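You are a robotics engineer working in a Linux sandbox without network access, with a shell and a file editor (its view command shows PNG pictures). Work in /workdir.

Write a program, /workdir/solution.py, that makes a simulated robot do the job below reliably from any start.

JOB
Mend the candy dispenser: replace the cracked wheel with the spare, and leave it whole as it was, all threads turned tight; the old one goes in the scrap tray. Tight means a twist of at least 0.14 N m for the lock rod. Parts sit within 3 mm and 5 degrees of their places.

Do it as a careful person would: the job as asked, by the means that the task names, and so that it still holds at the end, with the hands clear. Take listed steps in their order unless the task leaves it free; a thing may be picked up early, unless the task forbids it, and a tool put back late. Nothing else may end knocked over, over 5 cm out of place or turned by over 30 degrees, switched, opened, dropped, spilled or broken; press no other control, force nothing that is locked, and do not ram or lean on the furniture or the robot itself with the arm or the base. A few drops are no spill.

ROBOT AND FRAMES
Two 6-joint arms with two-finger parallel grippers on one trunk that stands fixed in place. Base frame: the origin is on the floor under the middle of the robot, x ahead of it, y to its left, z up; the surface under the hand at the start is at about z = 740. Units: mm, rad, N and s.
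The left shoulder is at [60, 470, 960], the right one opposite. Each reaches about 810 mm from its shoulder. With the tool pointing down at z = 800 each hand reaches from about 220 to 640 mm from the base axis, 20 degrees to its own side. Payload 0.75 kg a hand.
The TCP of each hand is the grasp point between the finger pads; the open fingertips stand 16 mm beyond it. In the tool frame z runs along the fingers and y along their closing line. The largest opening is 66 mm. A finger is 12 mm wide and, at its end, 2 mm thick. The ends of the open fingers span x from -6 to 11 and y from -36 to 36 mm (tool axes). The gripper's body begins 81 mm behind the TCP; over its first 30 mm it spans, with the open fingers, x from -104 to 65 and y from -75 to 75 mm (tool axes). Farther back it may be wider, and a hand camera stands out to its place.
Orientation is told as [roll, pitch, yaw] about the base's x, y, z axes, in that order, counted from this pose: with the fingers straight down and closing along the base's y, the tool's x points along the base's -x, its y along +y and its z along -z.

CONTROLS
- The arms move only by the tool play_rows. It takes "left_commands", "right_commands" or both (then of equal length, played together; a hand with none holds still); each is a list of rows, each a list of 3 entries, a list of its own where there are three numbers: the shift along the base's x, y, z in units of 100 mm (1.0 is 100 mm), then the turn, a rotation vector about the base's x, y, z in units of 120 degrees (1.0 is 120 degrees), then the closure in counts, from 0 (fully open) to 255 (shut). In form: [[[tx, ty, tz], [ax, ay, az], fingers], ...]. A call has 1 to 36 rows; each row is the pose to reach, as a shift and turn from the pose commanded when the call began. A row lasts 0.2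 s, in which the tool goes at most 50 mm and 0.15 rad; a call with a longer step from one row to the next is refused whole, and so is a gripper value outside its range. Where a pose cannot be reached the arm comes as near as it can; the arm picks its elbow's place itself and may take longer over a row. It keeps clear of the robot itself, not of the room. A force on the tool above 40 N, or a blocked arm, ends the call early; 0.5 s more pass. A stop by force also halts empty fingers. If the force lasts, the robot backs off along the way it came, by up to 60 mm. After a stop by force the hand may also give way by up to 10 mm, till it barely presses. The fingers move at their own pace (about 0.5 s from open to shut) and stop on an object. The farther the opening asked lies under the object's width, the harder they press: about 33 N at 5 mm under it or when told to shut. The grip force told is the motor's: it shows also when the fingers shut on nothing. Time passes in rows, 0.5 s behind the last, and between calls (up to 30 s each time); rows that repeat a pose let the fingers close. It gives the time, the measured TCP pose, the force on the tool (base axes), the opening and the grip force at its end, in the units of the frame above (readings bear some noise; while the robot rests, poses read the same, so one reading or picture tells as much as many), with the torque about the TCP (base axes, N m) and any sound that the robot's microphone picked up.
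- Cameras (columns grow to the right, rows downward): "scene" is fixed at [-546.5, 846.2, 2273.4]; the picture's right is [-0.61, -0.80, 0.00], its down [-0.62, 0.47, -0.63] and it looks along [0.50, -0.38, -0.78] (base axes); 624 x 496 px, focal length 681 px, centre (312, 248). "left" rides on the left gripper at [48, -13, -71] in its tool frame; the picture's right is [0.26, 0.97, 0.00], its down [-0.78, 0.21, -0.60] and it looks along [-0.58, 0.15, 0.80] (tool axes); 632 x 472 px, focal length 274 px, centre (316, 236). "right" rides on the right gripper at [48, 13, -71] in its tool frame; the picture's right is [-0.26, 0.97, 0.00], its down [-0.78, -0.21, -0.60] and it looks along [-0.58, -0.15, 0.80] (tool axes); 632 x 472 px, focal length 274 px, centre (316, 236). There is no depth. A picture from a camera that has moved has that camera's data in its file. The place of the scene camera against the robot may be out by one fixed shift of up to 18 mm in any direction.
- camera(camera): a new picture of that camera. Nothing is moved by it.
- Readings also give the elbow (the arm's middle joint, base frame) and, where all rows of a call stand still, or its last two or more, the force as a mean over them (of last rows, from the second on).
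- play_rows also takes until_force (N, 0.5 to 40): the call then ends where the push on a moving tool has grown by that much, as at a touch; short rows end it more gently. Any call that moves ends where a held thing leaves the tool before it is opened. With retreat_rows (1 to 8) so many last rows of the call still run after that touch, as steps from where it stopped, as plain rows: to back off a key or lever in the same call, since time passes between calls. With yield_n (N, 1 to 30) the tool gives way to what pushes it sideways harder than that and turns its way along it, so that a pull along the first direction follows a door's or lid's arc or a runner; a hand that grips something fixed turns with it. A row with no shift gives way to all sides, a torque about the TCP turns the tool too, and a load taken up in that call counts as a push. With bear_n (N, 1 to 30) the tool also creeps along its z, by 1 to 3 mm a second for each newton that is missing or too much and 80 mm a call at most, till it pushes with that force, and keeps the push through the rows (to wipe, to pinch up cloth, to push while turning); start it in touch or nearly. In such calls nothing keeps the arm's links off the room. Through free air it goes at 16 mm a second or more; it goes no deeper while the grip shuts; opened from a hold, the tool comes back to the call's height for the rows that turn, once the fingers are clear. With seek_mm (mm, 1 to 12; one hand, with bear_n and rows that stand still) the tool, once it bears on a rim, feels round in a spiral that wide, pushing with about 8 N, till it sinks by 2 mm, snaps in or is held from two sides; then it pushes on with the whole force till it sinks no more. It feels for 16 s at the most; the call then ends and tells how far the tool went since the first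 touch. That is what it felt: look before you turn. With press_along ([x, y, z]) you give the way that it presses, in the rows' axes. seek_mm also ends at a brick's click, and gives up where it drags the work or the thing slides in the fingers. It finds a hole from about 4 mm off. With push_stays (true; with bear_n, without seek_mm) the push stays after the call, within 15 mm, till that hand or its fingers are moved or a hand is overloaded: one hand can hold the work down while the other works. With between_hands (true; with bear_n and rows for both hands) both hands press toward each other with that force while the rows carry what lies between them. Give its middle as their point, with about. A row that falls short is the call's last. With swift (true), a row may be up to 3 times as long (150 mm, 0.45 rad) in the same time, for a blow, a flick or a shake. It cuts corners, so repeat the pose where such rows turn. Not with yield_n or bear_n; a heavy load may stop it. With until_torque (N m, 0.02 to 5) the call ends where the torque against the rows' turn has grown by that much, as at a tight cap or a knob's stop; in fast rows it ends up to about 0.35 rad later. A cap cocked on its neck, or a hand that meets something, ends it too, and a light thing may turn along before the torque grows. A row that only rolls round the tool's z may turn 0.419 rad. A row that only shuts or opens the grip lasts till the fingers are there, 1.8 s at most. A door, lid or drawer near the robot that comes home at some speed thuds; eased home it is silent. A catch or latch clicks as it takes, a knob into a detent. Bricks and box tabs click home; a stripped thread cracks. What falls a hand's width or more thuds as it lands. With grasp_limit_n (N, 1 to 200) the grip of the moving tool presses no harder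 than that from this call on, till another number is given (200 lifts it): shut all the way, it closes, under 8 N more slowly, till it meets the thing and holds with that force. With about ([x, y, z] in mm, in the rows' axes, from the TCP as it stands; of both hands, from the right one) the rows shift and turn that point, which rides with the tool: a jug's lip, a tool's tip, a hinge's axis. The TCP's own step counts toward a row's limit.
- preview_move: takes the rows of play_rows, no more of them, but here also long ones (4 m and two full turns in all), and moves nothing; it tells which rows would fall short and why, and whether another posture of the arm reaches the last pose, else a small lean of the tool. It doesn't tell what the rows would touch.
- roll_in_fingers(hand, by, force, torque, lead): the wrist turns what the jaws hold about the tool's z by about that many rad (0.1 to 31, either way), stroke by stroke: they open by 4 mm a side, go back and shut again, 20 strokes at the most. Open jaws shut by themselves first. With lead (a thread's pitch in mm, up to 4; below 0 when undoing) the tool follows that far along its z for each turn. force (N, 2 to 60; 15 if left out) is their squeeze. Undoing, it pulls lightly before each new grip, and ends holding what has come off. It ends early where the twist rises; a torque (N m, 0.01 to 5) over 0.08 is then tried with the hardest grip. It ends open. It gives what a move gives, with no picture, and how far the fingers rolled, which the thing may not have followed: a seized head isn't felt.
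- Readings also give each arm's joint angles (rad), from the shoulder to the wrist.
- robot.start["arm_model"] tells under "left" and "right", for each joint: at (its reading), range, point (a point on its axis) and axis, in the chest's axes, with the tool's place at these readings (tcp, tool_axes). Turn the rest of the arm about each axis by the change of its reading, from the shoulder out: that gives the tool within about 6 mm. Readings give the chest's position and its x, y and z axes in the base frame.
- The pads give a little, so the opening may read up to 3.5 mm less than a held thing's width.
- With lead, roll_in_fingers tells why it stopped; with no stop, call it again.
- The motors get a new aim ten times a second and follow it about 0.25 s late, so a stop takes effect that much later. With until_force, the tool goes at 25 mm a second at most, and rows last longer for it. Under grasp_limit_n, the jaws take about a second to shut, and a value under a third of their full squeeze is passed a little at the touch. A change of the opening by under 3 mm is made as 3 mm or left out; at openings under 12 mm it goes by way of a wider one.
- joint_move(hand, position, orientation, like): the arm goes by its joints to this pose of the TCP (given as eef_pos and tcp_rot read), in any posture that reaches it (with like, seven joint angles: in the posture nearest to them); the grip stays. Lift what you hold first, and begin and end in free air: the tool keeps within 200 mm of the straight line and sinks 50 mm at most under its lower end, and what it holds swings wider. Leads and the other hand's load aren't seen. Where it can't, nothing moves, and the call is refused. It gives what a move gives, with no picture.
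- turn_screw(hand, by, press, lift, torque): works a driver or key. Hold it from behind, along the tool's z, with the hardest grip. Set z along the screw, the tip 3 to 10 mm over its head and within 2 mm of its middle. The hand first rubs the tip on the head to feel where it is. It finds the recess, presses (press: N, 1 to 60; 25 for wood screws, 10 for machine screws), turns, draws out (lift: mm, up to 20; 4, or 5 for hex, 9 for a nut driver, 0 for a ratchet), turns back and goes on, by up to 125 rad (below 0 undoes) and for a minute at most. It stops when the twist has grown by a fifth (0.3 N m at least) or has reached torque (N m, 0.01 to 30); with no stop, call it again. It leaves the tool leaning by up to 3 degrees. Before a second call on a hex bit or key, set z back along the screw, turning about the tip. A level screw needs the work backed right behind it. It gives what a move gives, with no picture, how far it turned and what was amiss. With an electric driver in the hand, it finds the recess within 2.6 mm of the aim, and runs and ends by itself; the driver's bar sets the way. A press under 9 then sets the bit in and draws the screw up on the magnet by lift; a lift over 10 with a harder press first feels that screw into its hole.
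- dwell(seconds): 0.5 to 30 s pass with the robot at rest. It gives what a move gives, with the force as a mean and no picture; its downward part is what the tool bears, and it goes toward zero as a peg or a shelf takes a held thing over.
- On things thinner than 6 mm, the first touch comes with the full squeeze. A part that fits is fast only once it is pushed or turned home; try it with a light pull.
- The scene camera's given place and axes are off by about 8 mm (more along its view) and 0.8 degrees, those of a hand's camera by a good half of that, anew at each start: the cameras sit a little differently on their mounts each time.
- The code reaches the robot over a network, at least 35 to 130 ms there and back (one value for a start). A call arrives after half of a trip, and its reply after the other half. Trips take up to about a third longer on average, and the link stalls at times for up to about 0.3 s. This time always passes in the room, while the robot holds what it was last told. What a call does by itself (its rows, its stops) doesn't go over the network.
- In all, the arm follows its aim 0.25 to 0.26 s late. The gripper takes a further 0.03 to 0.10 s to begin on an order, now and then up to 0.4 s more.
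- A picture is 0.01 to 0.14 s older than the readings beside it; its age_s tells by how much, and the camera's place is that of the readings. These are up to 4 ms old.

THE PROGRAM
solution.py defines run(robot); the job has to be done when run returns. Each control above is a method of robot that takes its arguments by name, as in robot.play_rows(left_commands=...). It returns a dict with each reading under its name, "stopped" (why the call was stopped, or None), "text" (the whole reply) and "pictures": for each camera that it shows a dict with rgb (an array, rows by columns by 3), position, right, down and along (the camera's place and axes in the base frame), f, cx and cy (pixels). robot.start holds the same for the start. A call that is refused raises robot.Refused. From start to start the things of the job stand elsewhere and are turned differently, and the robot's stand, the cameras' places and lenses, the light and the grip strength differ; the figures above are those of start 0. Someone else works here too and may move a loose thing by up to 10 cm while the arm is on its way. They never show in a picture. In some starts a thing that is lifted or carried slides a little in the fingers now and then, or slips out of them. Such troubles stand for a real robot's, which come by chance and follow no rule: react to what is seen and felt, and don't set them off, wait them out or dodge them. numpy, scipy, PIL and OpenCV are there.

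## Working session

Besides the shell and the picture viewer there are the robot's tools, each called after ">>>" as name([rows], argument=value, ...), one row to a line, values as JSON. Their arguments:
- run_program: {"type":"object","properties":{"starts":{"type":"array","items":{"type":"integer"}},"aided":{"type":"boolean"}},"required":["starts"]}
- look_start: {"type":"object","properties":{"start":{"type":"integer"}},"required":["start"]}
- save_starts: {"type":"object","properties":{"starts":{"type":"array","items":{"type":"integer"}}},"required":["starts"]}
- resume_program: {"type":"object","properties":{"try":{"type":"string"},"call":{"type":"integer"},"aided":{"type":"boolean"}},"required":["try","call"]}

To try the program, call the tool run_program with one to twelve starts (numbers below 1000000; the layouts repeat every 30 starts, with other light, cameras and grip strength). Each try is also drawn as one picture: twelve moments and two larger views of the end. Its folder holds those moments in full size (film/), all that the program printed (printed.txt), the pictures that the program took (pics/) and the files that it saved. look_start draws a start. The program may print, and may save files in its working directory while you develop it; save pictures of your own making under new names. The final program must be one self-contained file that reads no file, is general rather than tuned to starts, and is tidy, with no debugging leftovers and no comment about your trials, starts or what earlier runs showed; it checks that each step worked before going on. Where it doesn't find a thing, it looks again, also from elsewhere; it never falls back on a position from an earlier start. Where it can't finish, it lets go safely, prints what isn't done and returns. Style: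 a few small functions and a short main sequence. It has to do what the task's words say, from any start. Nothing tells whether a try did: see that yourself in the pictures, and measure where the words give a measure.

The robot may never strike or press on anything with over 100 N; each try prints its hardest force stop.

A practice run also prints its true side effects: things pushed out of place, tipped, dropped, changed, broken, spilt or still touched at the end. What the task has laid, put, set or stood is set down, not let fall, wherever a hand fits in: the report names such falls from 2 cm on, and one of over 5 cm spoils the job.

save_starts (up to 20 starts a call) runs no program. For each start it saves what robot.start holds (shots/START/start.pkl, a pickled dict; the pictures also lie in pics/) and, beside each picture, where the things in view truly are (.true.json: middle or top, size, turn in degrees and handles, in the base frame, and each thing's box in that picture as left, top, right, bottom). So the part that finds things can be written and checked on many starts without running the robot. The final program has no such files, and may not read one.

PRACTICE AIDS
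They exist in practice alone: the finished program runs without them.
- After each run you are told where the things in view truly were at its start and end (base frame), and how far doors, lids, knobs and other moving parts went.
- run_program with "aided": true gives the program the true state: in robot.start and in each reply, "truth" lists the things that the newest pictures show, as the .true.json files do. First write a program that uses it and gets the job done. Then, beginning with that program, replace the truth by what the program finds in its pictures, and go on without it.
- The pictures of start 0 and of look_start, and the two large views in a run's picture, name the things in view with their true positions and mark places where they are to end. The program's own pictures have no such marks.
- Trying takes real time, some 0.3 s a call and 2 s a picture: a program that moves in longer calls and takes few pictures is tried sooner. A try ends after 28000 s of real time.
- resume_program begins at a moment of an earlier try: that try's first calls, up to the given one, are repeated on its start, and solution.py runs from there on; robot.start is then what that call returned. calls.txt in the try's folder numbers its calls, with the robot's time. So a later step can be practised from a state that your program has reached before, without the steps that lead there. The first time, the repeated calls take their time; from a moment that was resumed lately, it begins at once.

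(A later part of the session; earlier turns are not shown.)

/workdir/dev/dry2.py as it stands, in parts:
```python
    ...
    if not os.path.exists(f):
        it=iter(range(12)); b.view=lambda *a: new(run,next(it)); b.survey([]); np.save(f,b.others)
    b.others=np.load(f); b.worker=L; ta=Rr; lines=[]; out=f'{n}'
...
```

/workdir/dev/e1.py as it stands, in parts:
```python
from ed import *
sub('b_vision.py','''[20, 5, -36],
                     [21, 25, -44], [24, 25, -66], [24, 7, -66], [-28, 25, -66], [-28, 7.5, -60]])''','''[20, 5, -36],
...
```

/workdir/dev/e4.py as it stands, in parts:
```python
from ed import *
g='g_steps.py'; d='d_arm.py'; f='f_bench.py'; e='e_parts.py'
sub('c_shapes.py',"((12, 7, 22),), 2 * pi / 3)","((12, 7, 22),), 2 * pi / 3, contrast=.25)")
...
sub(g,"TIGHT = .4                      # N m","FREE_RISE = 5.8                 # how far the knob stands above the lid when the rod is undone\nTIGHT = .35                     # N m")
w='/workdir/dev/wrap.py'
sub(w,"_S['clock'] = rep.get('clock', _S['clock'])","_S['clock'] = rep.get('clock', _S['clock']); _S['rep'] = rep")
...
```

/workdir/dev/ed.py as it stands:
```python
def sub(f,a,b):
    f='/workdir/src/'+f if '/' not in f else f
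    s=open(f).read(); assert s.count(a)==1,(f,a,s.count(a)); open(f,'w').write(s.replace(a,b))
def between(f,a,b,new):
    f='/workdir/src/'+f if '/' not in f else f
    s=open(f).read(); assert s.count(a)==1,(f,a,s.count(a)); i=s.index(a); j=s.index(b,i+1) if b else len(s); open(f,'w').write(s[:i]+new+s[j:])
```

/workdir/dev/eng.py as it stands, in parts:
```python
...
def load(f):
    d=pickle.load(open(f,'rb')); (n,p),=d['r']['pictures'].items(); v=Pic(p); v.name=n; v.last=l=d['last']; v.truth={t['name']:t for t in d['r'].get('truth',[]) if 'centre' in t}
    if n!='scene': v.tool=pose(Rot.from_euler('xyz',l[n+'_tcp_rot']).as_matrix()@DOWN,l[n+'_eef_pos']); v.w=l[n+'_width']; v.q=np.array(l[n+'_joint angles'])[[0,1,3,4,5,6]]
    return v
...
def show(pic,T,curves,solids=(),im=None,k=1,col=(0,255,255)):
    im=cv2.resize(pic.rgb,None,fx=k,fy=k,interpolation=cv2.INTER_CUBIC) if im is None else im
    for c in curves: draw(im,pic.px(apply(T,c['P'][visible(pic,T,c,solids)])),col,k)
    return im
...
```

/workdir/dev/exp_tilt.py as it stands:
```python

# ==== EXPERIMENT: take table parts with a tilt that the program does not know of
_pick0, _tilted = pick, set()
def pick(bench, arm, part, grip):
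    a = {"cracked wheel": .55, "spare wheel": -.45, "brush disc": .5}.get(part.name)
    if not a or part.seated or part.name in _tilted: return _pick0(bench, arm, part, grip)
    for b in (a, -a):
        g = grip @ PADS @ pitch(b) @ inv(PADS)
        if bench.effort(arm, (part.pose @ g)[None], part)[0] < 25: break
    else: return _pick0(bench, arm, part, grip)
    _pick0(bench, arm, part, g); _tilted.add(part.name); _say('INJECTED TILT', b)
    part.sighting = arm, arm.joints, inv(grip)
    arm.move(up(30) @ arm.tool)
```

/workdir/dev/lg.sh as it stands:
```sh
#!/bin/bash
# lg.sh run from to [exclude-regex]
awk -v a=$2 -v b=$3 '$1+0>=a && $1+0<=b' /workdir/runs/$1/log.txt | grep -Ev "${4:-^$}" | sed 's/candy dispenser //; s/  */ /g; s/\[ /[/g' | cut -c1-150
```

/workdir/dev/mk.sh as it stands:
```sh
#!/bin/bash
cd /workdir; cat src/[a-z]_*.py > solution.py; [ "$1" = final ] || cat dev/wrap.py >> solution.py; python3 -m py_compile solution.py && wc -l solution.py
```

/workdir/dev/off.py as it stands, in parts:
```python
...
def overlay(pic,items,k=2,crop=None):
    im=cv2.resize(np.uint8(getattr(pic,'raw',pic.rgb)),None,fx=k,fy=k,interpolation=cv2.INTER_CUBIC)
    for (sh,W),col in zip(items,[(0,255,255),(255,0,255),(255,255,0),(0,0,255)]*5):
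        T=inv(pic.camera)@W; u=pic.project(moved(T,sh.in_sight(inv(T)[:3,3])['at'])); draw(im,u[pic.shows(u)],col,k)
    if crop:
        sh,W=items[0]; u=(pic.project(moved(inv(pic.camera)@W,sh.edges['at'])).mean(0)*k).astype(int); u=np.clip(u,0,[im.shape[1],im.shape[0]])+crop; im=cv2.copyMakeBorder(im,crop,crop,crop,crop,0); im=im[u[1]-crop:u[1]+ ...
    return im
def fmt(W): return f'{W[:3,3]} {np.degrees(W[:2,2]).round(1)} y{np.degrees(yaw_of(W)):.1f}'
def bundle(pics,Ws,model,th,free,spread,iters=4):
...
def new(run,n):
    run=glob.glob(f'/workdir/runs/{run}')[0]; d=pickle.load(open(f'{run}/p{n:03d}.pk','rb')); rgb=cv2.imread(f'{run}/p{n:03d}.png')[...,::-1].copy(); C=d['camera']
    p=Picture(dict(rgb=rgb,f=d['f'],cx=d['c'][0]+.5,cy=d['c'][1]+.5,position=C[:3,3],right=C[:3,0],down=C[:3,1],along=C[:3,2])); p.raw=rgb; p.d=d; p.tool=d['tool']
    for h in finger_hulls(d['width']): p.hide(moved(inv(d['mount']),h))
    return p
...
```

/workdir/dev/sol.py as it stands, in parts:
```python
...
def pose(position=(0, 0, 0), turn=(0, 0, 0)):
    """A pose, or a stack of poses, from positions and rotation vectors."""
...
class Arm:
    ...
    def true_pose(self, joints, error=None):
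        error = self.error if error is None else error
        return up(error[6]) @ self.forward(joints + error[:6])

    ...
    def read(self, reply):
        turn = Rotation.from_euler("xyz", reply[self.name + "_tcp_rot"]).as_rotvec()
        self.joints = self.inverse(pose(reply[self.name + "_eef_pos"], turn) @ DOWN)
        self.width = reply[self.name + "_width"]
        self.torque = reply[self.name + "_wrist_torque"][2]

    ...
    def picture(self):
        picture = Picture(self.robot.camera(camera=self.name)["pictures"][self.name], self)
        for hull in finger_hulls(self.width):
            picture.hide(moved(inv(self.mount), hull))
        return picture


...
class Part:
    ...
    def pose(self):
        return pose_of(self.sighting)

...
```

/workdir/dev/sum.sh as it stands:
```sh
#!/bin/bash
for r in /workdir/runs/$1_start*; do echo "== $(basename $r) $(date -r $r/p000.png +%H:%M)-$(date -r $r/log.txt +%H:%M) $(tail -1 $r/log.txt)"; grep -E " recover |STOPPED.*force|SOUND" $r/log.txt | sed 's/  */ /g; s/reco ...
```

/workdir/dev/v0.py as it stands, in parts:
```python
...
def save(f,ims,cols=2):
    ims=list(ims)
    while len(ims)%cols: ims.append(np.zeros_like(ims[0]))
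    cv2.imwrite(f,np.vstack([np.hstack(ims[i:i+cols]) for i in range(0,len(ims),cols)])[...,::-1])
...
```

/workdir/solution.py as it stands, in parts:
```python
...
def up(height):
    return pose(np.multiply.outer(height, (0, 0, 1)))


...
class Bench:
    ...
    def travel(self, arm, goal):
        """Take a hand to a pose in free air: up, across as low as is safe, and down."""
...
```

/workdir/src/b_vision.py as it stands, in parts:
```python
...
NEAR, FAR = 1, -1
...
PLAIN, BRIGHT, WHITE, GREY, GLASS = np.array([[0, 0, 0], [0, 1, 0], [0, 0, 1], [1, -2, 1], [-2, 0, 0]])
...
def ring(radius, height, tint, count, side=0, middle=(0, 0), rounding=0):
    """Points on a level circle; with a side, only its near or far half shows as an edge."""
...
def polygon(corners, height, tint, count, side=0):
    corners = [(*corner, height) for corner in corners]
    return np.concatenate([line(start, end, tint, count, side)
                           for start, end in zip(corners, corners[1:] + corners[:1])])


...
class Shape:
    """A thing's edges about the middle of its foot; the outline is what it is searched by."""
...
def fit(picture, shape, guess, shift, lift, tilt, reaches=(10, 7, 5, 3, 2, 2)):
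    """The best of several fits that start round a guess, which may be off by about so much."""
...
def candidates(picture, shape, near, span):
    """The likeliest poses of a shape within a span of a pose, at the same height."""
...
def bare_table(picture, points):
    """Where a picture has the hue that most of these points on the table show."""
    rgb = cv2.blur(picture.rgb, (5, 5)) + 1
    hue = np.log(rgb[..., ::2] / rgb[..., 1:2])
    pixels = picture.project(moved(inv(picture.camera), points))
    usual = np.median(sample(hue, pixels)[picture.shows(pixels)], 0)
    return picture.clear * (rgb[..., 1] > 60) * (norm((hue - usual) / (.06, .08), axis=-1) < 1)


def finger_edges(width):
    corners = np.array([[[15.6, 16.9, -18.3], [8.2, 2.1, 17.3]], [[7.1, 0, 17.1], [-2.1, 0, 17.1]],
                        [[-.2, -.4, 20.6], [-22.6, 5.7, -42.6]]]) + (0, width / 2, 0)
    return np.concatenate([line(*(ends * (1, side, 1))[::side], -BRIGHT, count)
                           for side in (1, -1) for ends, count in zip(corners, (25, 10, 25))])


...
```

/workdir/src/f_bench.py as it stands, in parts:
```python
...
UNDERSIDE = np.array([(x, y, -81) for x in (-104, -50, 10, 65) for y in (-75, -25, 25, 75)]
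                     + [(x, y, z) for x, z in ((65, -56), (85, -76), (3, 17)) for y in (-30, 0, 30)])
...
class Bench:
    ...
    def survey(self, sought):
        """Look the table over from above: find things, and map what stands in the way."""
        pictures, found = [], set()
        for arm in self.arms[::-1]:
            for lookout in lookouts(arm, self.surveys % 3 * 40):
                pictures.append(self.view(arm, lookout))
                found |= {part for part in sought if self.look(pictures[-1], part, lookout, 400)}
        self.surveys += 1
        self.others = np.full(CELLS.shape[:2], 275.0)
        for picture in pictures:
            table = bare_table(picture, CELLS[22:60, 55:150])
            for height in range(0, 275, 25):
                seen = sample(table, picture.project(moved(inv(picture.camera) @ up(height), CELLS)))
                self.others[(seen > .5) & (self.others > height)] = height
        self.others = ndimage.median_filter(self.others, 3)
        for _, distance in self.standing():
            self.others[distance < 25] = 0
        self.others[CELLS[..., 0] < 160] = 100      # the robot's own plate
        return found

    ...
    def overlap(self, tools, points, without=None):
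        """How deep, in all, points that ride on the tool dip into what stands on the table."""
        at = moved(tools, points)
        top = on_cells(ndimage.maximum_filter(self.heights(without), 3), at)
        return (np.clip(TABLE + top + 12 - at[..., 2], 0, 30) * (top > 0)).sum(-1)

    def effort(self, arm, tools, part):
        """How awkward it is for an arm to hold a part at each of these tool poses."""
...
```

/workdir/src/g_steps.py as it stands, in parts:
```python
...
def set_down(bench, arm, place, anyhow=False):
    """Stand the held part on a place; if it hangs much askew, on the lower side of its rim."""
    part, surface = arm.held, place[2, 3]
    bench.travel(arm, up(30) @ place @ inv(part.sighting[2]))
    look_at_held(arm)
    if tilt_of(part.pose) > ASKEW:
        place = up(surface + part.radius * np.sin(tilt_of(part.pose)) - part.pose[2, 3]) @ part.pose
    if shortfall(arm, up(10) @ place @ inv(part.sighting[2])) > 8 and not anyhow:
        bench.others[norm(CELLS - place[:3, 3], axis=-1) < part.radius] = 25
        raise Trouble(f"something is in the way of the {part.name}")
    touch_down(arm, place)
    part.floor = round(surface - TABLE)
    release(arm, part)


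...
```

View /workdir/m.png

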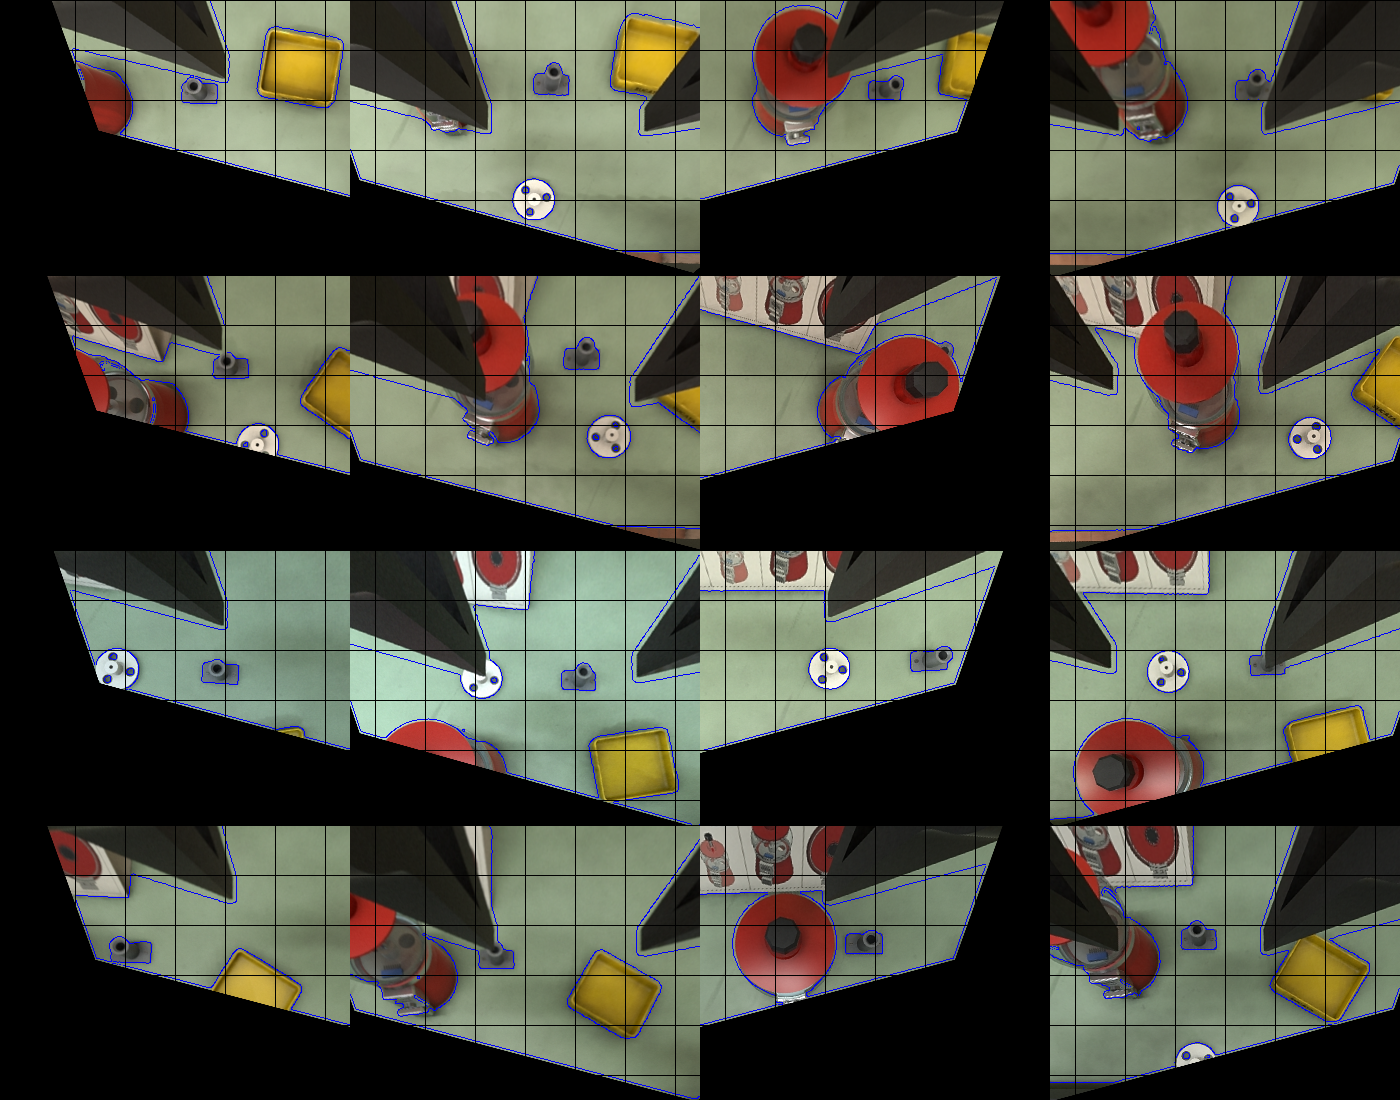

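```bash
cd /workdir; cat > /tmp/e6.py <<'EOF'
import sys; sys.path.insert(0,'/workdir/dev')
from ed import *
sub('b_vision.py','''    return picture.clear * (rgb[..., 1] > 60) * (norm((hue - usual) / (.06, .08), axis=-1) < 1)
''','''    bare = (rgb[..., 1] > 60) & (norm((hue - usual) / (.06, .08), axis=-1) < 1)
    other = ndimage.binary_opening(picture.clear > bare, iterations=2)
    return picture.clear * (ndimage.distance_transform_edt(~other) > 10)
''')
sub('b_vision.py','"""Where a picture has the hue that most of these points on the table show."""','"""Where a picture has, with a margin, the hue that most of these points on the table show."""')
sub('f_bench.py','self.others[distance < 25] = 0','self.others[distance < 30] = 0')
EOF
python3 /tmp/e6.py; rm /tmp/others*.npy; cd dev; python3 dry2.py | grep -E "\['|NOTRAY|False"; python3 -c "
import cv2; i=cv2.imread('/workdir/m.png'); cv2.imwrite('/workdir/m.png',cv2.resize(i,None,fx=.8,fy=.8,interpolation=3))"
```

```text
12 lid[420 760] globe[380 580] brush[360 180] crack[340 0]['brush disc']
26 lid[280 680] globe[360 520] brush[480 220] crack[280 40]['spare wheel']
28 lid[380 740] globe[440 560] brush[400 160] crack[320 60]['brush disc']
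```

View /workdir/m.png

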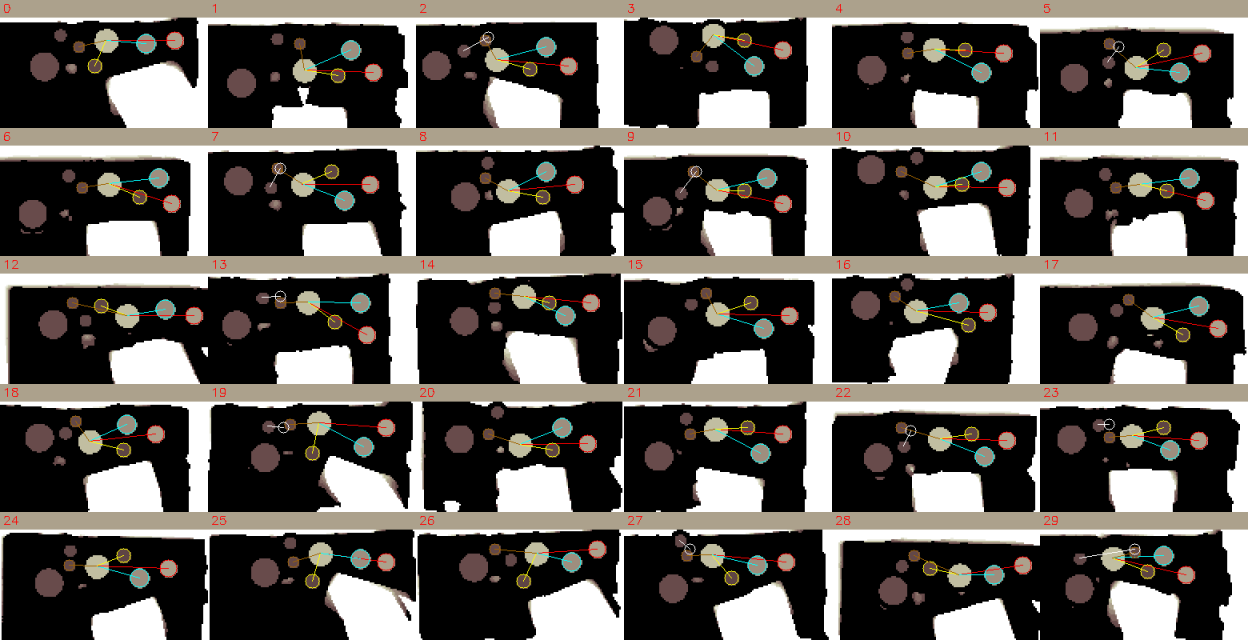

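```bash
cd /workdir; cat > /tmp/e7.py <<'EOF'
import sys; sys.path.insert(0,'/workdir/dev')
from ed import *
between('b_vision.py','    bare = (rgb','\n\ndef finger_edges','''    return picture.clear * (rgb[..., 1] > 60) * (norm((hue - usual) / (.06, .08), axis=-1) < 1)
''')
sub('b_vision.py','has, with a margin, the hue','has the hue')
sub('f_bench.py','self.others[distance < 30] = 0','self.others[distance < 25] = 0')
EOF
python3 /tmp/e7.py; rm /tmp/others*.npy; cd dev; cat > stand2.py <<'EOF'
from off import *
DK=np.array([0,-1.5,.5])
def model(t):
    P=[(-t['a'],-t['b']),(t['a'],-t['b']),(t['a'],t['b']),(-t['a'],t['b'])]
    return Shape(np.r_[polygon(P,0,DK,10,NEAR),polygon(P,t['t'],DK,10,FAR)],(ring(t['r'],t['h'],PLAIN,24),ring(t['q'],t['h'],-BRIGHT,24)),((12,4,50),),period=pi)
pics=[];Ws=[]
for run,xy in (('042_start1',(525,-45)),('042_start2',(525,-110)),('042_start3',(452,-100)),('041_start20',(455,60))):
    for n in (1,2,7,8):
        p=new(run,n); best=(0,)
        for h in (35,42,50,58,66):
            sh=model(dict(a=16,b=32,t=4,r=12,q=7,h=h))
            for g in candidates(p,sh,pose((*xy,740)),50)[:1]: best=max(best,(*fit(p,sh,g,4,2,.02),h),key=itemgetter(0))
        if best[0]>.5: print(run,n,round(best[0],2),fmt(best[1]),best[2]); pics.append(p); Ws.append(best[1]); H=best[2]
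for h in (42,52): bundle(pics,list(Ws),model,dict(a=16,b=32,t=4,r=12,q=7,h=h),'a b t r q h'.split(),[4,4,1,.005,.005,.1],6)
EOF
python3 stand2.py
```

```text
042_start1 1 0.78 [510.01 -52.71 738.88] [-0.8 -2.5] y-0.7 50
042_start1 2 0.66 [526.75 -49.12 740.26] [0.  0.1] y-2.6 35
042_start1 7 0.84 [515.58 -17.34 740.39] [0.1 0.4] y-0.8 35
042_start1 8 0.81 [514.41 -52.51 739.96] [0. 0.] y-1.2 35
042_start2 1 0.76 [ 509.59 -114.7   739.84] [-1.2  0.8] y0.0 50
042_start2 2 0.65 [ 526.82 -109.    740.21] [-0.  0.] y-0.5 35
042_start3 1 0.66 [449.7  -88.02 739.69] [0. 0.] y-3.9 35
042_start3 2 0.67 [ 434.77 -104.08  739.97] [-1.1  1. ] y-4.2 50
042_start3 7 0.72 [ 482.52 -102.62  738.81] [0.1 0. ] y2.5 35
042_start3 8 0.81 [465.88 -81.43 740.29] [0. 0.] y2.1 35
041_start20 1 0.69 [450.2   79.01 739.89] [0.1 0.1] y-0.7 35
041_start20 2 0.67 [428.66  53.94 739.96] [-0.  -0.1] y-0.5 35
041_start20 7 0.71 [457.93  27.81 739.87] [-0.1  0. ] y-0.5 35
041_start20 8 0.6 [467.43  49.29 739.22] [-0.1 -0. ] y-0.3 35
{'a': '15.68+-0.14', 'b': '32.88+-0.10', 't': '16.80+-0.51', 'r': '12.00+-1.26', 'q': '7.00+-1.26', 'h': '42.00+-1.26'} med 0.25
{'a': '15.60+-0.15', 'b': '33.12+-0.11', 't': '14.63+-0.63', 'r': '11.45+-1.26', 'q': '7.36+-1.26', 'h': '47.68+-1.26'} med 0.24
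```

```bash
cd /workdir/dev; python3 - <<'EOF'
s=open('dry2.py').read()
s=s.replace("it=iter(range(12)); b.view=lambda *a: new(run,next(it));","it=iter(range(12)); b.view=lambda arm,*a: late(arm,run,next(it));")
s=s.replace("runs={}","""def late(arm,run,n):
    p=new(run,n); e=new(run,12).d['error'] if n>5 else new(run,5).d['error']; p.given=arm.true_pose(p.d['joints'],e)@p.d['mount']; return p
runs={}""")
open('dry2.py','w').write(s)
EOF
python3 dry2.py | grep -E "\['|NOTRAY|False"; python3 - <<'EOF'
import numpy as np
from scipy import ndimage
for n in range(30):
    o=np.load(f'/tmp/others{n}.npy'); l,k=ndimage.label(o>0); out=[]
    for i in range(1,k+1):
        m=l==i
        if m.sum()<80:
            x,y=np.argwhere(m).mean(0)*10-(0,900)
            if 380<x<600 and abs(y)<300: out.append(f'({x:.0f},{y:.0f}) n{m.sum()} h{o[m].max():.0f}')
    print(n,*out,end=' | ')
EOF
python3 - <<'EOF'
from off import *
ims=[]
for run,n,xy in (('042_start1',2,(526.75,-49.1)),('042_start3',7,(482.5,-102.6)),('041_start20',7,(457.9,27.8))):
    p=new(run,n); W=pose((*xy,740)); ims.append(overlay(p,[(Shape(ring(12,h,PLAIN,24)),W) for h in (30,60)],k=5,crop=190))
save('/workdir/m.png',ims,3)
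EOF
```

```text
26 lid[380 700] globe[380 520] brush[500 240] crack[280 40]['spare wheel']
0 (460,-5) n14 h50 | 1 (524,-62) n13 h50 | 2 (530,-100) n17 h50 | 3 (471,-117) n9 h50 | 4 | 5 (571,-52) n12 h50 | 6 (580,-45) n14 h50 | 7 (530,-45) n14 h50 | 8 (475,-3) n22 h50 | 9 (570,-95) n14 h50 | 10 (465,-5) n4 h25 | 11 (577,-5) n20 h50 | 12 (575,95) n8 h25 | 13 (470,-105) n14 h50 | 14 (461,48) n12 h50 | 15 (533,-47) n3 h50 | 16 (468,-114) n8 h75 | 17 (567,-12) n13 h50 (575,272) n12 h50 | 18 (525,-45) n20 h50 | 19 (473,58) n17 h75 | 20 (466,78) n5 h25 | 21 (460,-100) n11 h75 | 22 (567,55) n22 h50 | 23 | 24 (528,49) n11 h50 | 25 (465,40) n10 h25 | 26 (469,47) n15 h50 | 27 (477,-3) n15 h50 | 28 (569,92) n12 h50 | 29 (469,-92) n10 h50 | 
```

View /workdir/m.png

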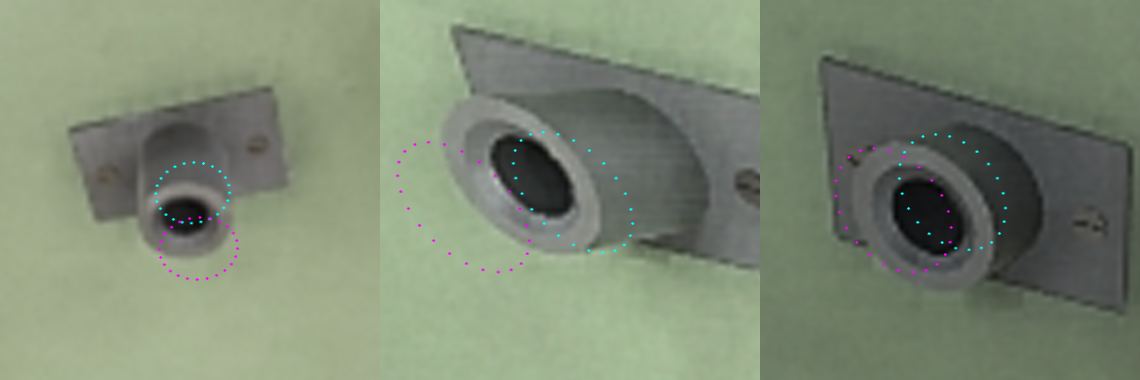

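```bash
cd /workdir; sed -i 's/> 10)/> 6)/; s/distance < 30/distance < 28/' /tmp/e6.py; python3 /tmp/e6.py; python3 - <<'EOF'
import sys; sys.path.insert(0,'/workdir/dev')
from ed import *
sub('g_steps.py','bench.travel(arm, up(30) @ place','bench.travel(arm, up(60) @ place')
EOF
rm /tmp/others*.npy; cd dev; python3 dry2.py | grep -E "\['|NOTRAY|False"; python3 - <<'EOF'
import numpy as np
from scipy import ndimage
for n in range(30):
    o=np.load(f'/tmp/others{n}.npy'); l,k=ndimage.label(o>0); out=[]
    for i in range(1,k+1):
        m=l==i
        if m.sum()<120:
            x,y=np.argwhere(m).mean(0)*10-(0,900)
            if 200<x<700 and abs(y)<500: out.append(f'n{m.sum()}h{o[m].max():.0f}')
    print(n,*out,end=' | ')
EOF
cd ..; dev/mk.sh; cat dev/exp_tilt.py >> solution.py
```

```text
26 lid[360 700] globe[380 520] brush[480 220] crack[280 40]['spare wheel']
0 n28h75 | 1 n35h75 n34h275 n1h25 n1h25 n1h25 | 2 n35h50 | 3 n24h50 | 4 n3h50 | 5 n34h75 | 6 n29h75 | 7 n38h75 | 8 n35h75 | 9 n33h50 | 10 n14h50 | 11 n40h75 | 12 n28h75 | 13 n26h75 | 14 n25h75 | 15 n23h50 n8h25 | 16 n21h100 | 17 n1h25 n37h75 n25h75 | 18 n44h75 | 19 n36h75 n1h25 n2h25 | 20 n17h75 | 21 n18h75 | 22 | 23 n19h50 | 24 n34h75 | 25 n23h75 | 26 n31h75 | 27 n30h50 n2h25 | 28 n34h75 n2h25 | 29 n17h100 | 1366 solution.py
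```

>>> run_program(starts=[29,24,0,3,12,28], aided=true)

```text
start 29: the program ran to its end; ended at 776 s after 339 calls; force stops 10, the hardest at 54 N; side effects: none; picture: runs/043_start29/film.png
truly, at the start (base frame, mm): candy dispenser base middle [327.0, 3.0, 802.0], turned -82.0 degrees; spare middle [339.0, -205.0, 751.0], turned -59.0 degrees; brush disc middle [337.0, 4.0, 843.0], turned -82.0 degrees; candy dispenser globe middle [337.0, 4.0, 876.0], turned -82.0 degrees; candy dispenser lid middle [337.0, 4.0, 926.0], turned -82.0 degrees; lock rod middle [337.0, 4.0, 908.0], turned -82.0 degrees; cracked wheel middle [337.0, 4.0, 821.0], turned -82.0 degrees; scrap tray top [525.0, -209.0, 744.0], turned -56.0 degrees; scrap tray middle [525.0, -209.0, 753.0], turned -56.0 degrees; leaflet middle [603.0, 190.0, 873.0], turned -102.0 degrees
truly, at the end (base frame, mm): candy dispenser base middle [327.0, 3.0, 802.0], turned -81.0 degrees; spare middle [338.0, 5.0, 821.0], turned -82.0 degrees; brush disc middle [400.0, 208.0, 749.0], turned -111.0 degrees; candy dispenser globe middle [318.0, 326.0, 782.0], turned -107.0 degrees; candy dispenser lid middle [438.0, 468.0, 754.0], turned -20.0 degrees; lock rod middle [437.0, 468.0, 790.0], turned -23.0 degrees; cracked wheel middle [522.0, -210.0, 755.0], turned -42.0 degrees; scrap tray top [525.0, -209.0, 744.0], turned -56.0 degrees
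Stopped, as stopped in row 36 (left hand): the force on the tool passed its limit at 40 N (the readings are from after the stop); the commanded pose is now the measured one. Not done: put back the brush disc, put back the globe, put back the lid, tighten the lock rod

start 24: the program ran to its end; ended at 792 s after 364 calls; force stops 1, the hardest at 40 N; side effects: none; picture: runs/043_start24/film.png
truly, at the start (base frame, mm): candy dispenser base middle [379.0, 158.0, 802.0], turned -110.0 degrees; spare middle [289.0, -15.0, 751.0], turned 146.0 degrees; brush disc middle [389.0, 154.0, 843.0], turned -110.0 degrees; candy dispenser globe middle [389.0, 154.0, 876.0], turned -110.0 degrees; candy dispenser lid middle [389.0, 154.0, 926.0], turned -110.0 degrees; lock rod middle [389.0, 154.0, 908.0], turned -110.0 degrees; cracked wheel middle [389.0, 154.0, 821.0], turned -110.0 degrees; scrap tray top [489.0, -148.0, 744.0], turned -83.0 degrees; scrap tray middle [489.0, -148.0, 753.0], turned -83.0 degrees
truly, at the end (base frame, mm): candy dispenser base middle [379.0, 158.0, 802.0], turned -110.0 degrees; spare middle [390.0, 154.0, 821.0], turned 129.0 degrees; brush disc middle [390.0, 154.0, 843.0], turned -110.0 degrees; candy dispenser globe middle [438.0, 407.0, 803.0], turned -62.0 degrees; candy dispenser lid middle [386.0, 600.0, 754.0], turned -52.0 degrees; lock rod middle [386.0, 599.0, 790.0], turned -53.0 degrees; cracked wheel middle [490.0, -148.0, 755.0], turned -128.0 degrees; scrap tray top [489.0, -148.0, 744.0], turned -83.0 degrees; leaflet middle [748.0, 345.0, 873.0], turned -70.0 degrees
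RuntimeError: too many surveys (dev limit)

start 0: the program ran to its end; ended at 846 s after 432 calls; force stops 0; side effects: none; picture: runs/043_start0/film.png
truly, at the start (base frame, mm): candy dispenser base middle [297.0, 203.0, 802.0], turned -29.0 degrees; spare middle [267.0, -77.0, 751.0], turned 164.0 degrees; brush disc middle [302.0, 212.0, 843.0], turned -29.0 degrees; candy dispenser globe middle [302.0, 212.0, 876.0], turned -29.0 degrees; candy dispenser lid middle [302.0, 212.0, 926.0], turned -29.0 degrees; lock rod middle [302.0, 212.0, 908.0], turned -29.0 degrees; cracked wheel middle [302.0, 212.0, 821.0], turned -29.0 degrees; scrap tray top [462.0, -177.0, 744.0], turned -106.0 degrees; leaflet middle [561.0, 453.0, 873.0], turned -74.0 degrees; scrap tray middle [462.0, -177.0, 753.0], turned -106.0 degrees
truly, at the end (base frame, mm): candy dispenser base middle [297.0, 203.0, 802.0], turned -29.0 degrees; spare middle [303.0, 211.0, 821.0], turned -148.0 degrees; brush disc middle [303.0, 211.0, 843.0], turned -30.0 degrees; candy dispenser globe middle [302.0, 211.0, 876.0], turned -34.0 degrees; candy dispenser lid middle [303.0, 211.0, 926.0], turned -28.0 degrees; lock rod middle [303.0, 212.0, 908.0], turned 74.0 degrees; cracked wheel middle [461.0, -176.0, 755.0], turned -61.0 degrees; scrap tray top [462.0, -177.0, 744.0], turned -106.0 degrees; leaflet middle [561.0, 453.0, 873.0], turned -74.0 degrees

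start 3: the program ran to its end; ended at 1002 s after 503 calls; force stops 0; side effects: none; picture: runs/043_start3/film.png
truly, at the start (base frame, mm): candy dispenser base middle [261.0, 113.0, 802.0], turned -143.0 degrees; spare middle [461.0, 97.0, 751.0], turned 143.0 degrees; brush disc middle [267.0, 105.0, 843.0], turned -143.0 degrees; candy dispenser globe middle [267.0, 105.0, 876.0], turned -143.0 degrees; candy dispenser lid middle [267.0, 105.0, 926.0], turned -143.0 degrees; lock rod middle [267.0, 105.0, 908.0], turned -143.0 degrees; cracked wheel middle [267.0, 105.0, 821.0], turned -143.0 degrees; scrap tray top [298.0, -206.0, 744.0], turned -79.0 degrees; scrap tray middle [298.0, -206.0, 753.0], turned -79.0 degrees; leaflet middle [721.0, 215.0, 873.0], turned -93.0 degrees
truly, at the end (base frame, mm): candy dispenser base middle [266.0, 113.0, 802.0], turned -146.0 degrees; candy dispenser globe middle [271.0, 103.0, 876.0], turned -152.0 degrees; candy dispenser lid middle [271.0, 104.0, 926.0], turned -147.0 degrees; lock rod middle [271.0, 104.0, 908.0], turned -121.0 degrees; cracked wheel middle [291.0, -201.0, 755.0], turned 99.0 degrees; scrap tray top [298.0, -205.0, 744.0], turned -79.0 degrees; scrap tray middle [298.0, -205.0, 753.0], turned -79.0 degrees

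start 12: the program ran to its end; ended at 803 s after 424 calls; force stops 0; side effects: none; picture: runs/043_start12/film.png
truly, at the start (base frame, mm): candy dispenser base middle [415.0, 334.0, 802.0], turned -40.0 degrees; spare middle [451.0, 80.0, 751.0], turned -4.0 degrees; brush disc middle [422.0, 342.0, 843.0], turned -40.0 degrees; candy dispenser globe middle [422.0, 342.0, 876.0], turned -40.0 degrees; candy dispenser lid middle [422.0, 342.0, 926.0], turned -40.0 degrees; lock rod middle [422.0, 342.0, 908.0], turned -40.0 degrees; scrap tray top [473.0, -121.0, 744.0], turned -114.0 degrees
truly, at the end (base frame, mm): candy dispenser base middle [416.0, 334.0, 802.0], turned -40.0 degrees; brush disc middle [423.0, 342.0, 843.0], turned -41.0 degrees; candy dispenser globe middle [423.0, 342.0, 876.0], turned -34.0 degrees; candy dispenser lid middle [423.0, 341.0, 926.0], turned -39.0 degrees; lock rod middle [422.0, 342.0, 908.0], turned 64.0 degrees; cracked wheel middle [478.0, -119.0, 755.0], turned -101.0 degrees; scrap tray top [473.0, -121.0, 744.0], turned -114.0 degrees

start 28: the program ran to its end; ended at 780 s after 413 calls; force stops 0; side effects: none; picture: runs/043_start28/film.png
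truly, at the start (base frame, mm): candy dispenser base middle [434.0, 343.0, 802.0], turned -88.0 degrees; spare middle [384.0, -17.0, 751.0], turned -103.0 degrees; brush disc middle [444.0, 344.0, 843.0], turned -88.0 degrees; candy dispenser globe middle [444.0, 344.0, 876.0], turned -88.0 degrees; candy dispenser lid middle [444.0, 344.0, 926.0], turned -88.0 degrees; lock rod middle [444.0, 344.0, 908.0], turned -88.0 degrees; cracked wheel middle [444.0, 344.0, 821.0], turned -88.0 degrees
truly, at the end (base frame, mm): candy dispenser base middle [434.0, 342.0, 802.0], turned -88.0 degrees; spare middle [444.0, 343.0, 821.0], turned -88.0 degrees; brush disc middle [445.0, 343.0, 843.0], turned -88.0 degrees; candy dispenser globe middle [446.0, 344.0, 876.0], turned -88.0 degrees; candy dispenser lid middle [445.0, 344.0, 926.0], turned -89.0 degrees; lock rod middle [445.0, 343.0, 908.0], turned 19.0 degrees; cracked wheel middle [543.0, -75.0, 755.0], turned 141.0 degrees; scrap tray top [539.0, -72.0, 744.0], turned -70.0 degrees
```

```bash
cd /workdir; dev/sum.sh 043 7 | sed 's/(left hand): the force on the tool passed its//g'; grep -c INJECTED runs/043_start*/log.txt | cut -c10- | tr '\n' ' '
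```

```text
== 043_start0 10:29-10:55 432  846.0  END cpu 40.722917997
181 404.9 the spare wheel hangs askew ;
== 043_start12 10:29-10:54 424  802.8  END cpu 43.648689612000005
153 332.1 the cracked wheel is no longer where it was ;192 420.2 the spare wheel hangs askew ;
== 043_start24 10:29-10:51 364  791.5  END cpu 64.915830119
179 408.3 the spare wheel hangs askew ;234 518.3 STOPPED  9  lim;234 518.3  9  limit at 40;256 567.2 the brush disc hangs askew ;322 697.0 the globe is not to be seen ;356 772.4 the globe is not to be seen ;
== 043_start28 10:29-10:55 413  779.7  END cpu 40.33324441
180 393.1 the spare wheel hangs askew ;
== 043_start29 10:29-10:50 339  776.4  END cpu 43.349295979000004
223 523.1 STOPPED  8  lim;223 523.1  8  limit at 54;236 551.1 STOPPED  8  lim;236 551.1  8  limit at 51;249 578.7 STOPPED  7  lim;249 578.7  7  limit at 52;262 606.2 STOPPED  7  lim;
== 043_start3 10:29-11:01 503 1001.9  END cpu 48.61449813
183 421.7 the spare wheel hangs askew ;197 453.7 the spare wheel is no longer where it was ;205 471.8 the spare wheel is out of reach ;250 561.9 the spare wheel does not sit right ;280 622.1 the brush disc hangs askew ;
start0/log.txt:1 start12/log.txt:2 start24/log.txt:2 start28/log.txt:1 start29/log.txt:1 start3/log.txt:2 
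```

```bash
cd /workdir; dev/lg.sh 043_start29 220 236 "fit|TROUBLE|PIC|locate|recover" | cut -c1-110 | grep -E "pick|plan|STOP|TRUE|22[1-4] " | head -22; echo; dev/lg.sh 043_start24 231 236 "plan|fit|TROUBLE|PIC|locate|recover" | cut -c1-110 | head -20; echo;  dev/lg.sh 043_start3 186 250 "plan|fit.*\(0\.[0-6]|TROUBLE|PIC|locate|DISC|BASE" | cut -c1-120 | grep -E "TRUE spare|recover|^24[4-9]|^250|enter" | head -40
```

```text
222 521.1 jaws 41.3 41.1 [397.6 173.6 807. ][10.9 23.7]y-113.5 F9
223 523.1 STOPPED stopped in row 8 (left hand): the force on the tool passed its limit at 54 N (the readings a
224 524.7 jaws 61.1 61.0 [402.7 169.3 802.7][12.1 21.3]y-114.8 F3
229 533.7 plan left brush disc <1> 
229 533.7 plan -> ([3. 0. 22.][0. 0.]y0.0 [335. -2.1 834. ][0. 0.]y-81.8)
231 538.0 plan left brush disc <1> 
231 538.0 plan -> ([3. 0. 22.][0. 0.]y0.0 [335. -2.1 834. ][0. 0.]y-81.8)
231 538.0 pick left brush disc [7.9 0. 19.2][-27.5 0. ]y0.0 
236 551.1 STOPPED stopped in row 8 (left hand): the force on the tool passed its limit at 51 N (the readings a

231 511.6 TRUE globe [450. 407. 795. -82. 17.]
231 511.6 go 4 [346.7 319.4 782.3][-23.6 -8.5]y12.0 miss [9.3 -8.1 9. ] F27
232 514.0 TRUE globe [451. 406. 796. -82. 18.]
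232 514.0 go 6 [349.9 317. 778.6][-21.9 -9.5]y12.1 miss [19.3 -8.3 18.5] F37
233 516.1 TRUE globe [452. 412. 792. -82. 13.]
233 516.1 go 4 [351.4 322.9 783.3][-23.5 -8.9]y13.9 miss [14. -4.6 10. ] F27
234 518.3 STOPPED stopped in row 9 (left hand): the force on the tool passed its limit at 40 N (the readings a
234 518.3 TRUE brush disc [305. 320. 749. -50. 0.]
234 518.3 TRUE globe [440. 400. 804. -62. 73.]
235 521.2 TRUE globe [442. 407. 803. -83. 69.]
235 521.2 jaws 61.6 61.6 [335. 320.1 766.2][-25.1 -8.4]y14.5 F3
236 523.4 TRUE globe [438. 407. 803. -62. 69.]
236 523.4 go 5 [361.4 323.7 810.7][-23.5 -8.9]y13.8 miss [8.9 -2.4 9.1] F8
236 523.4 put_back brush disc 

187 432.3 TRUE spare [456. 99. 776. -172. 26.]
188 434.3 TRUE spare [457. 98. 766. -174. 25.]
189 435.7 TRUE spare [453. 100. 751. -177. 0.]
196 453.7 TRUE spare [509. 46. 751. -175. 0.]
197 453.7 recover the spare wheel is no longer where it was 
205 471.8 recover the spare wheel is out of reach 
217 498.2 TRUE spare [511. 44. 751. -175. 0.]
219 503.5 TRUE spare [440. 116. 811. -175. 0.]
221 507.1 TRUE spare [437. 118. 760. -176. 1.]
222 509.1 TRUE spare [438. 117. 751. -177. 0.]
223 510.6 TRUE spare [432. 115. 751. -176. 0.]
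224 512.8 TRUE spare [431. 115. 751. -176. 0.]
233 536.6 TRUE spare [241. 89. 892. -142. 0.]
234 536.6 enter left [269.2 107.4 810. ][0. 0.]y97.8 54 
235 539.1 TRUE spare [267. 105. 892. -142. 0.]
237 541.3 TRUE spare [268. 105. 880. -142. 0.]
238 543.3 TRUE spare [268. 104. 866. -142. 0.]
238 543.3 enter left [269.2 107.4 810. ][0. 0.]y97.8 23 
239 544.9 TRUE spare [268. 105. 861. -142. 0.]
241 546.9 TRUE spare [268. 105. 848. -142. 0.]
242 548.9 TRUE spare [268. 104. 834. -142. 0.]
243 550.7 TRUE spare [268. 105. 825. -142. 0.]
244 550.7 fit WHEEL_WHITE (0.80 [269.2 107.6 814.7][-0.3 -0.6]y98.2) d [0. -0.1 -0.1] c0.64
245 552.8 TRUE spare [268. 104. 821. -142. 0.]
245 552.8 go 4 [270.6 105.2 834.9][0.2 0. ]y-59.8 miss [0.2 -0.5 4.4] F16
246 554.2 TRUE spare [267. 105. 821. -138. 0.]
246 554.2 jaws 41.3 41.7 [271.7 104.9 834.9][0.3 -0.1]y-60.0 F5
247 556.4 go 5 [271.4 104.8 866.3][0.4 -0.2]y-59.8 miss [-0. -0.2 -0.6] F9
248 560.5 go 13 [257. 128.8 951.9][0. 0.2]y-59.8 miss [0.3 -0.3 0.9] F8
249 561.9 jaws 66.0 65.7 [257. 128.8 951.9][0. 0.2]y-59.8 F3
250 561.9 fit WHEEL_WHITE (0.81 [268.2 106.8 810.2][-0.1 0.1]y102.2) d [-0.7 -0.1 0.2] c0.89
250 561.9 fit WHEEL_WHITE (0.81 [268.2 106.8 810.2][-0.1 0.1]y102.2) d [-0.7 -0.1 0.2] c0.89
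250 561.9 sits_home spare wheel 
250 561.9 sits_home -> False
250 561.9 recover the spare wheel does not sit right 
```

```bash
cd /workdir; python3 - <<'EOF'
import sys; sys.path.insert(0,'/workdir/dev')
from ed import *
between('f_bench.py','        effort[within] = (','        whim = ','''        lean = 1 + tools[within][:, 2, 2]
        effort[within] = (twist ** 2 + 4 * roll ** 2 + 25 * np.abs(elbow - elbow.clip(.8, 2.1))
                          + 20 * lean + self.overlap(tools[within], UNDERSIDE, part) / 2)
''')
EOF
dev/mk.sh; cd dev; python3 dry2.py | grep -E "\['|NOTRAY|False"
```

```text
1367 solution.py
26 lid[360 700] globe[380 520] brush[480 220] crack[280 40]['spare wheel']
```

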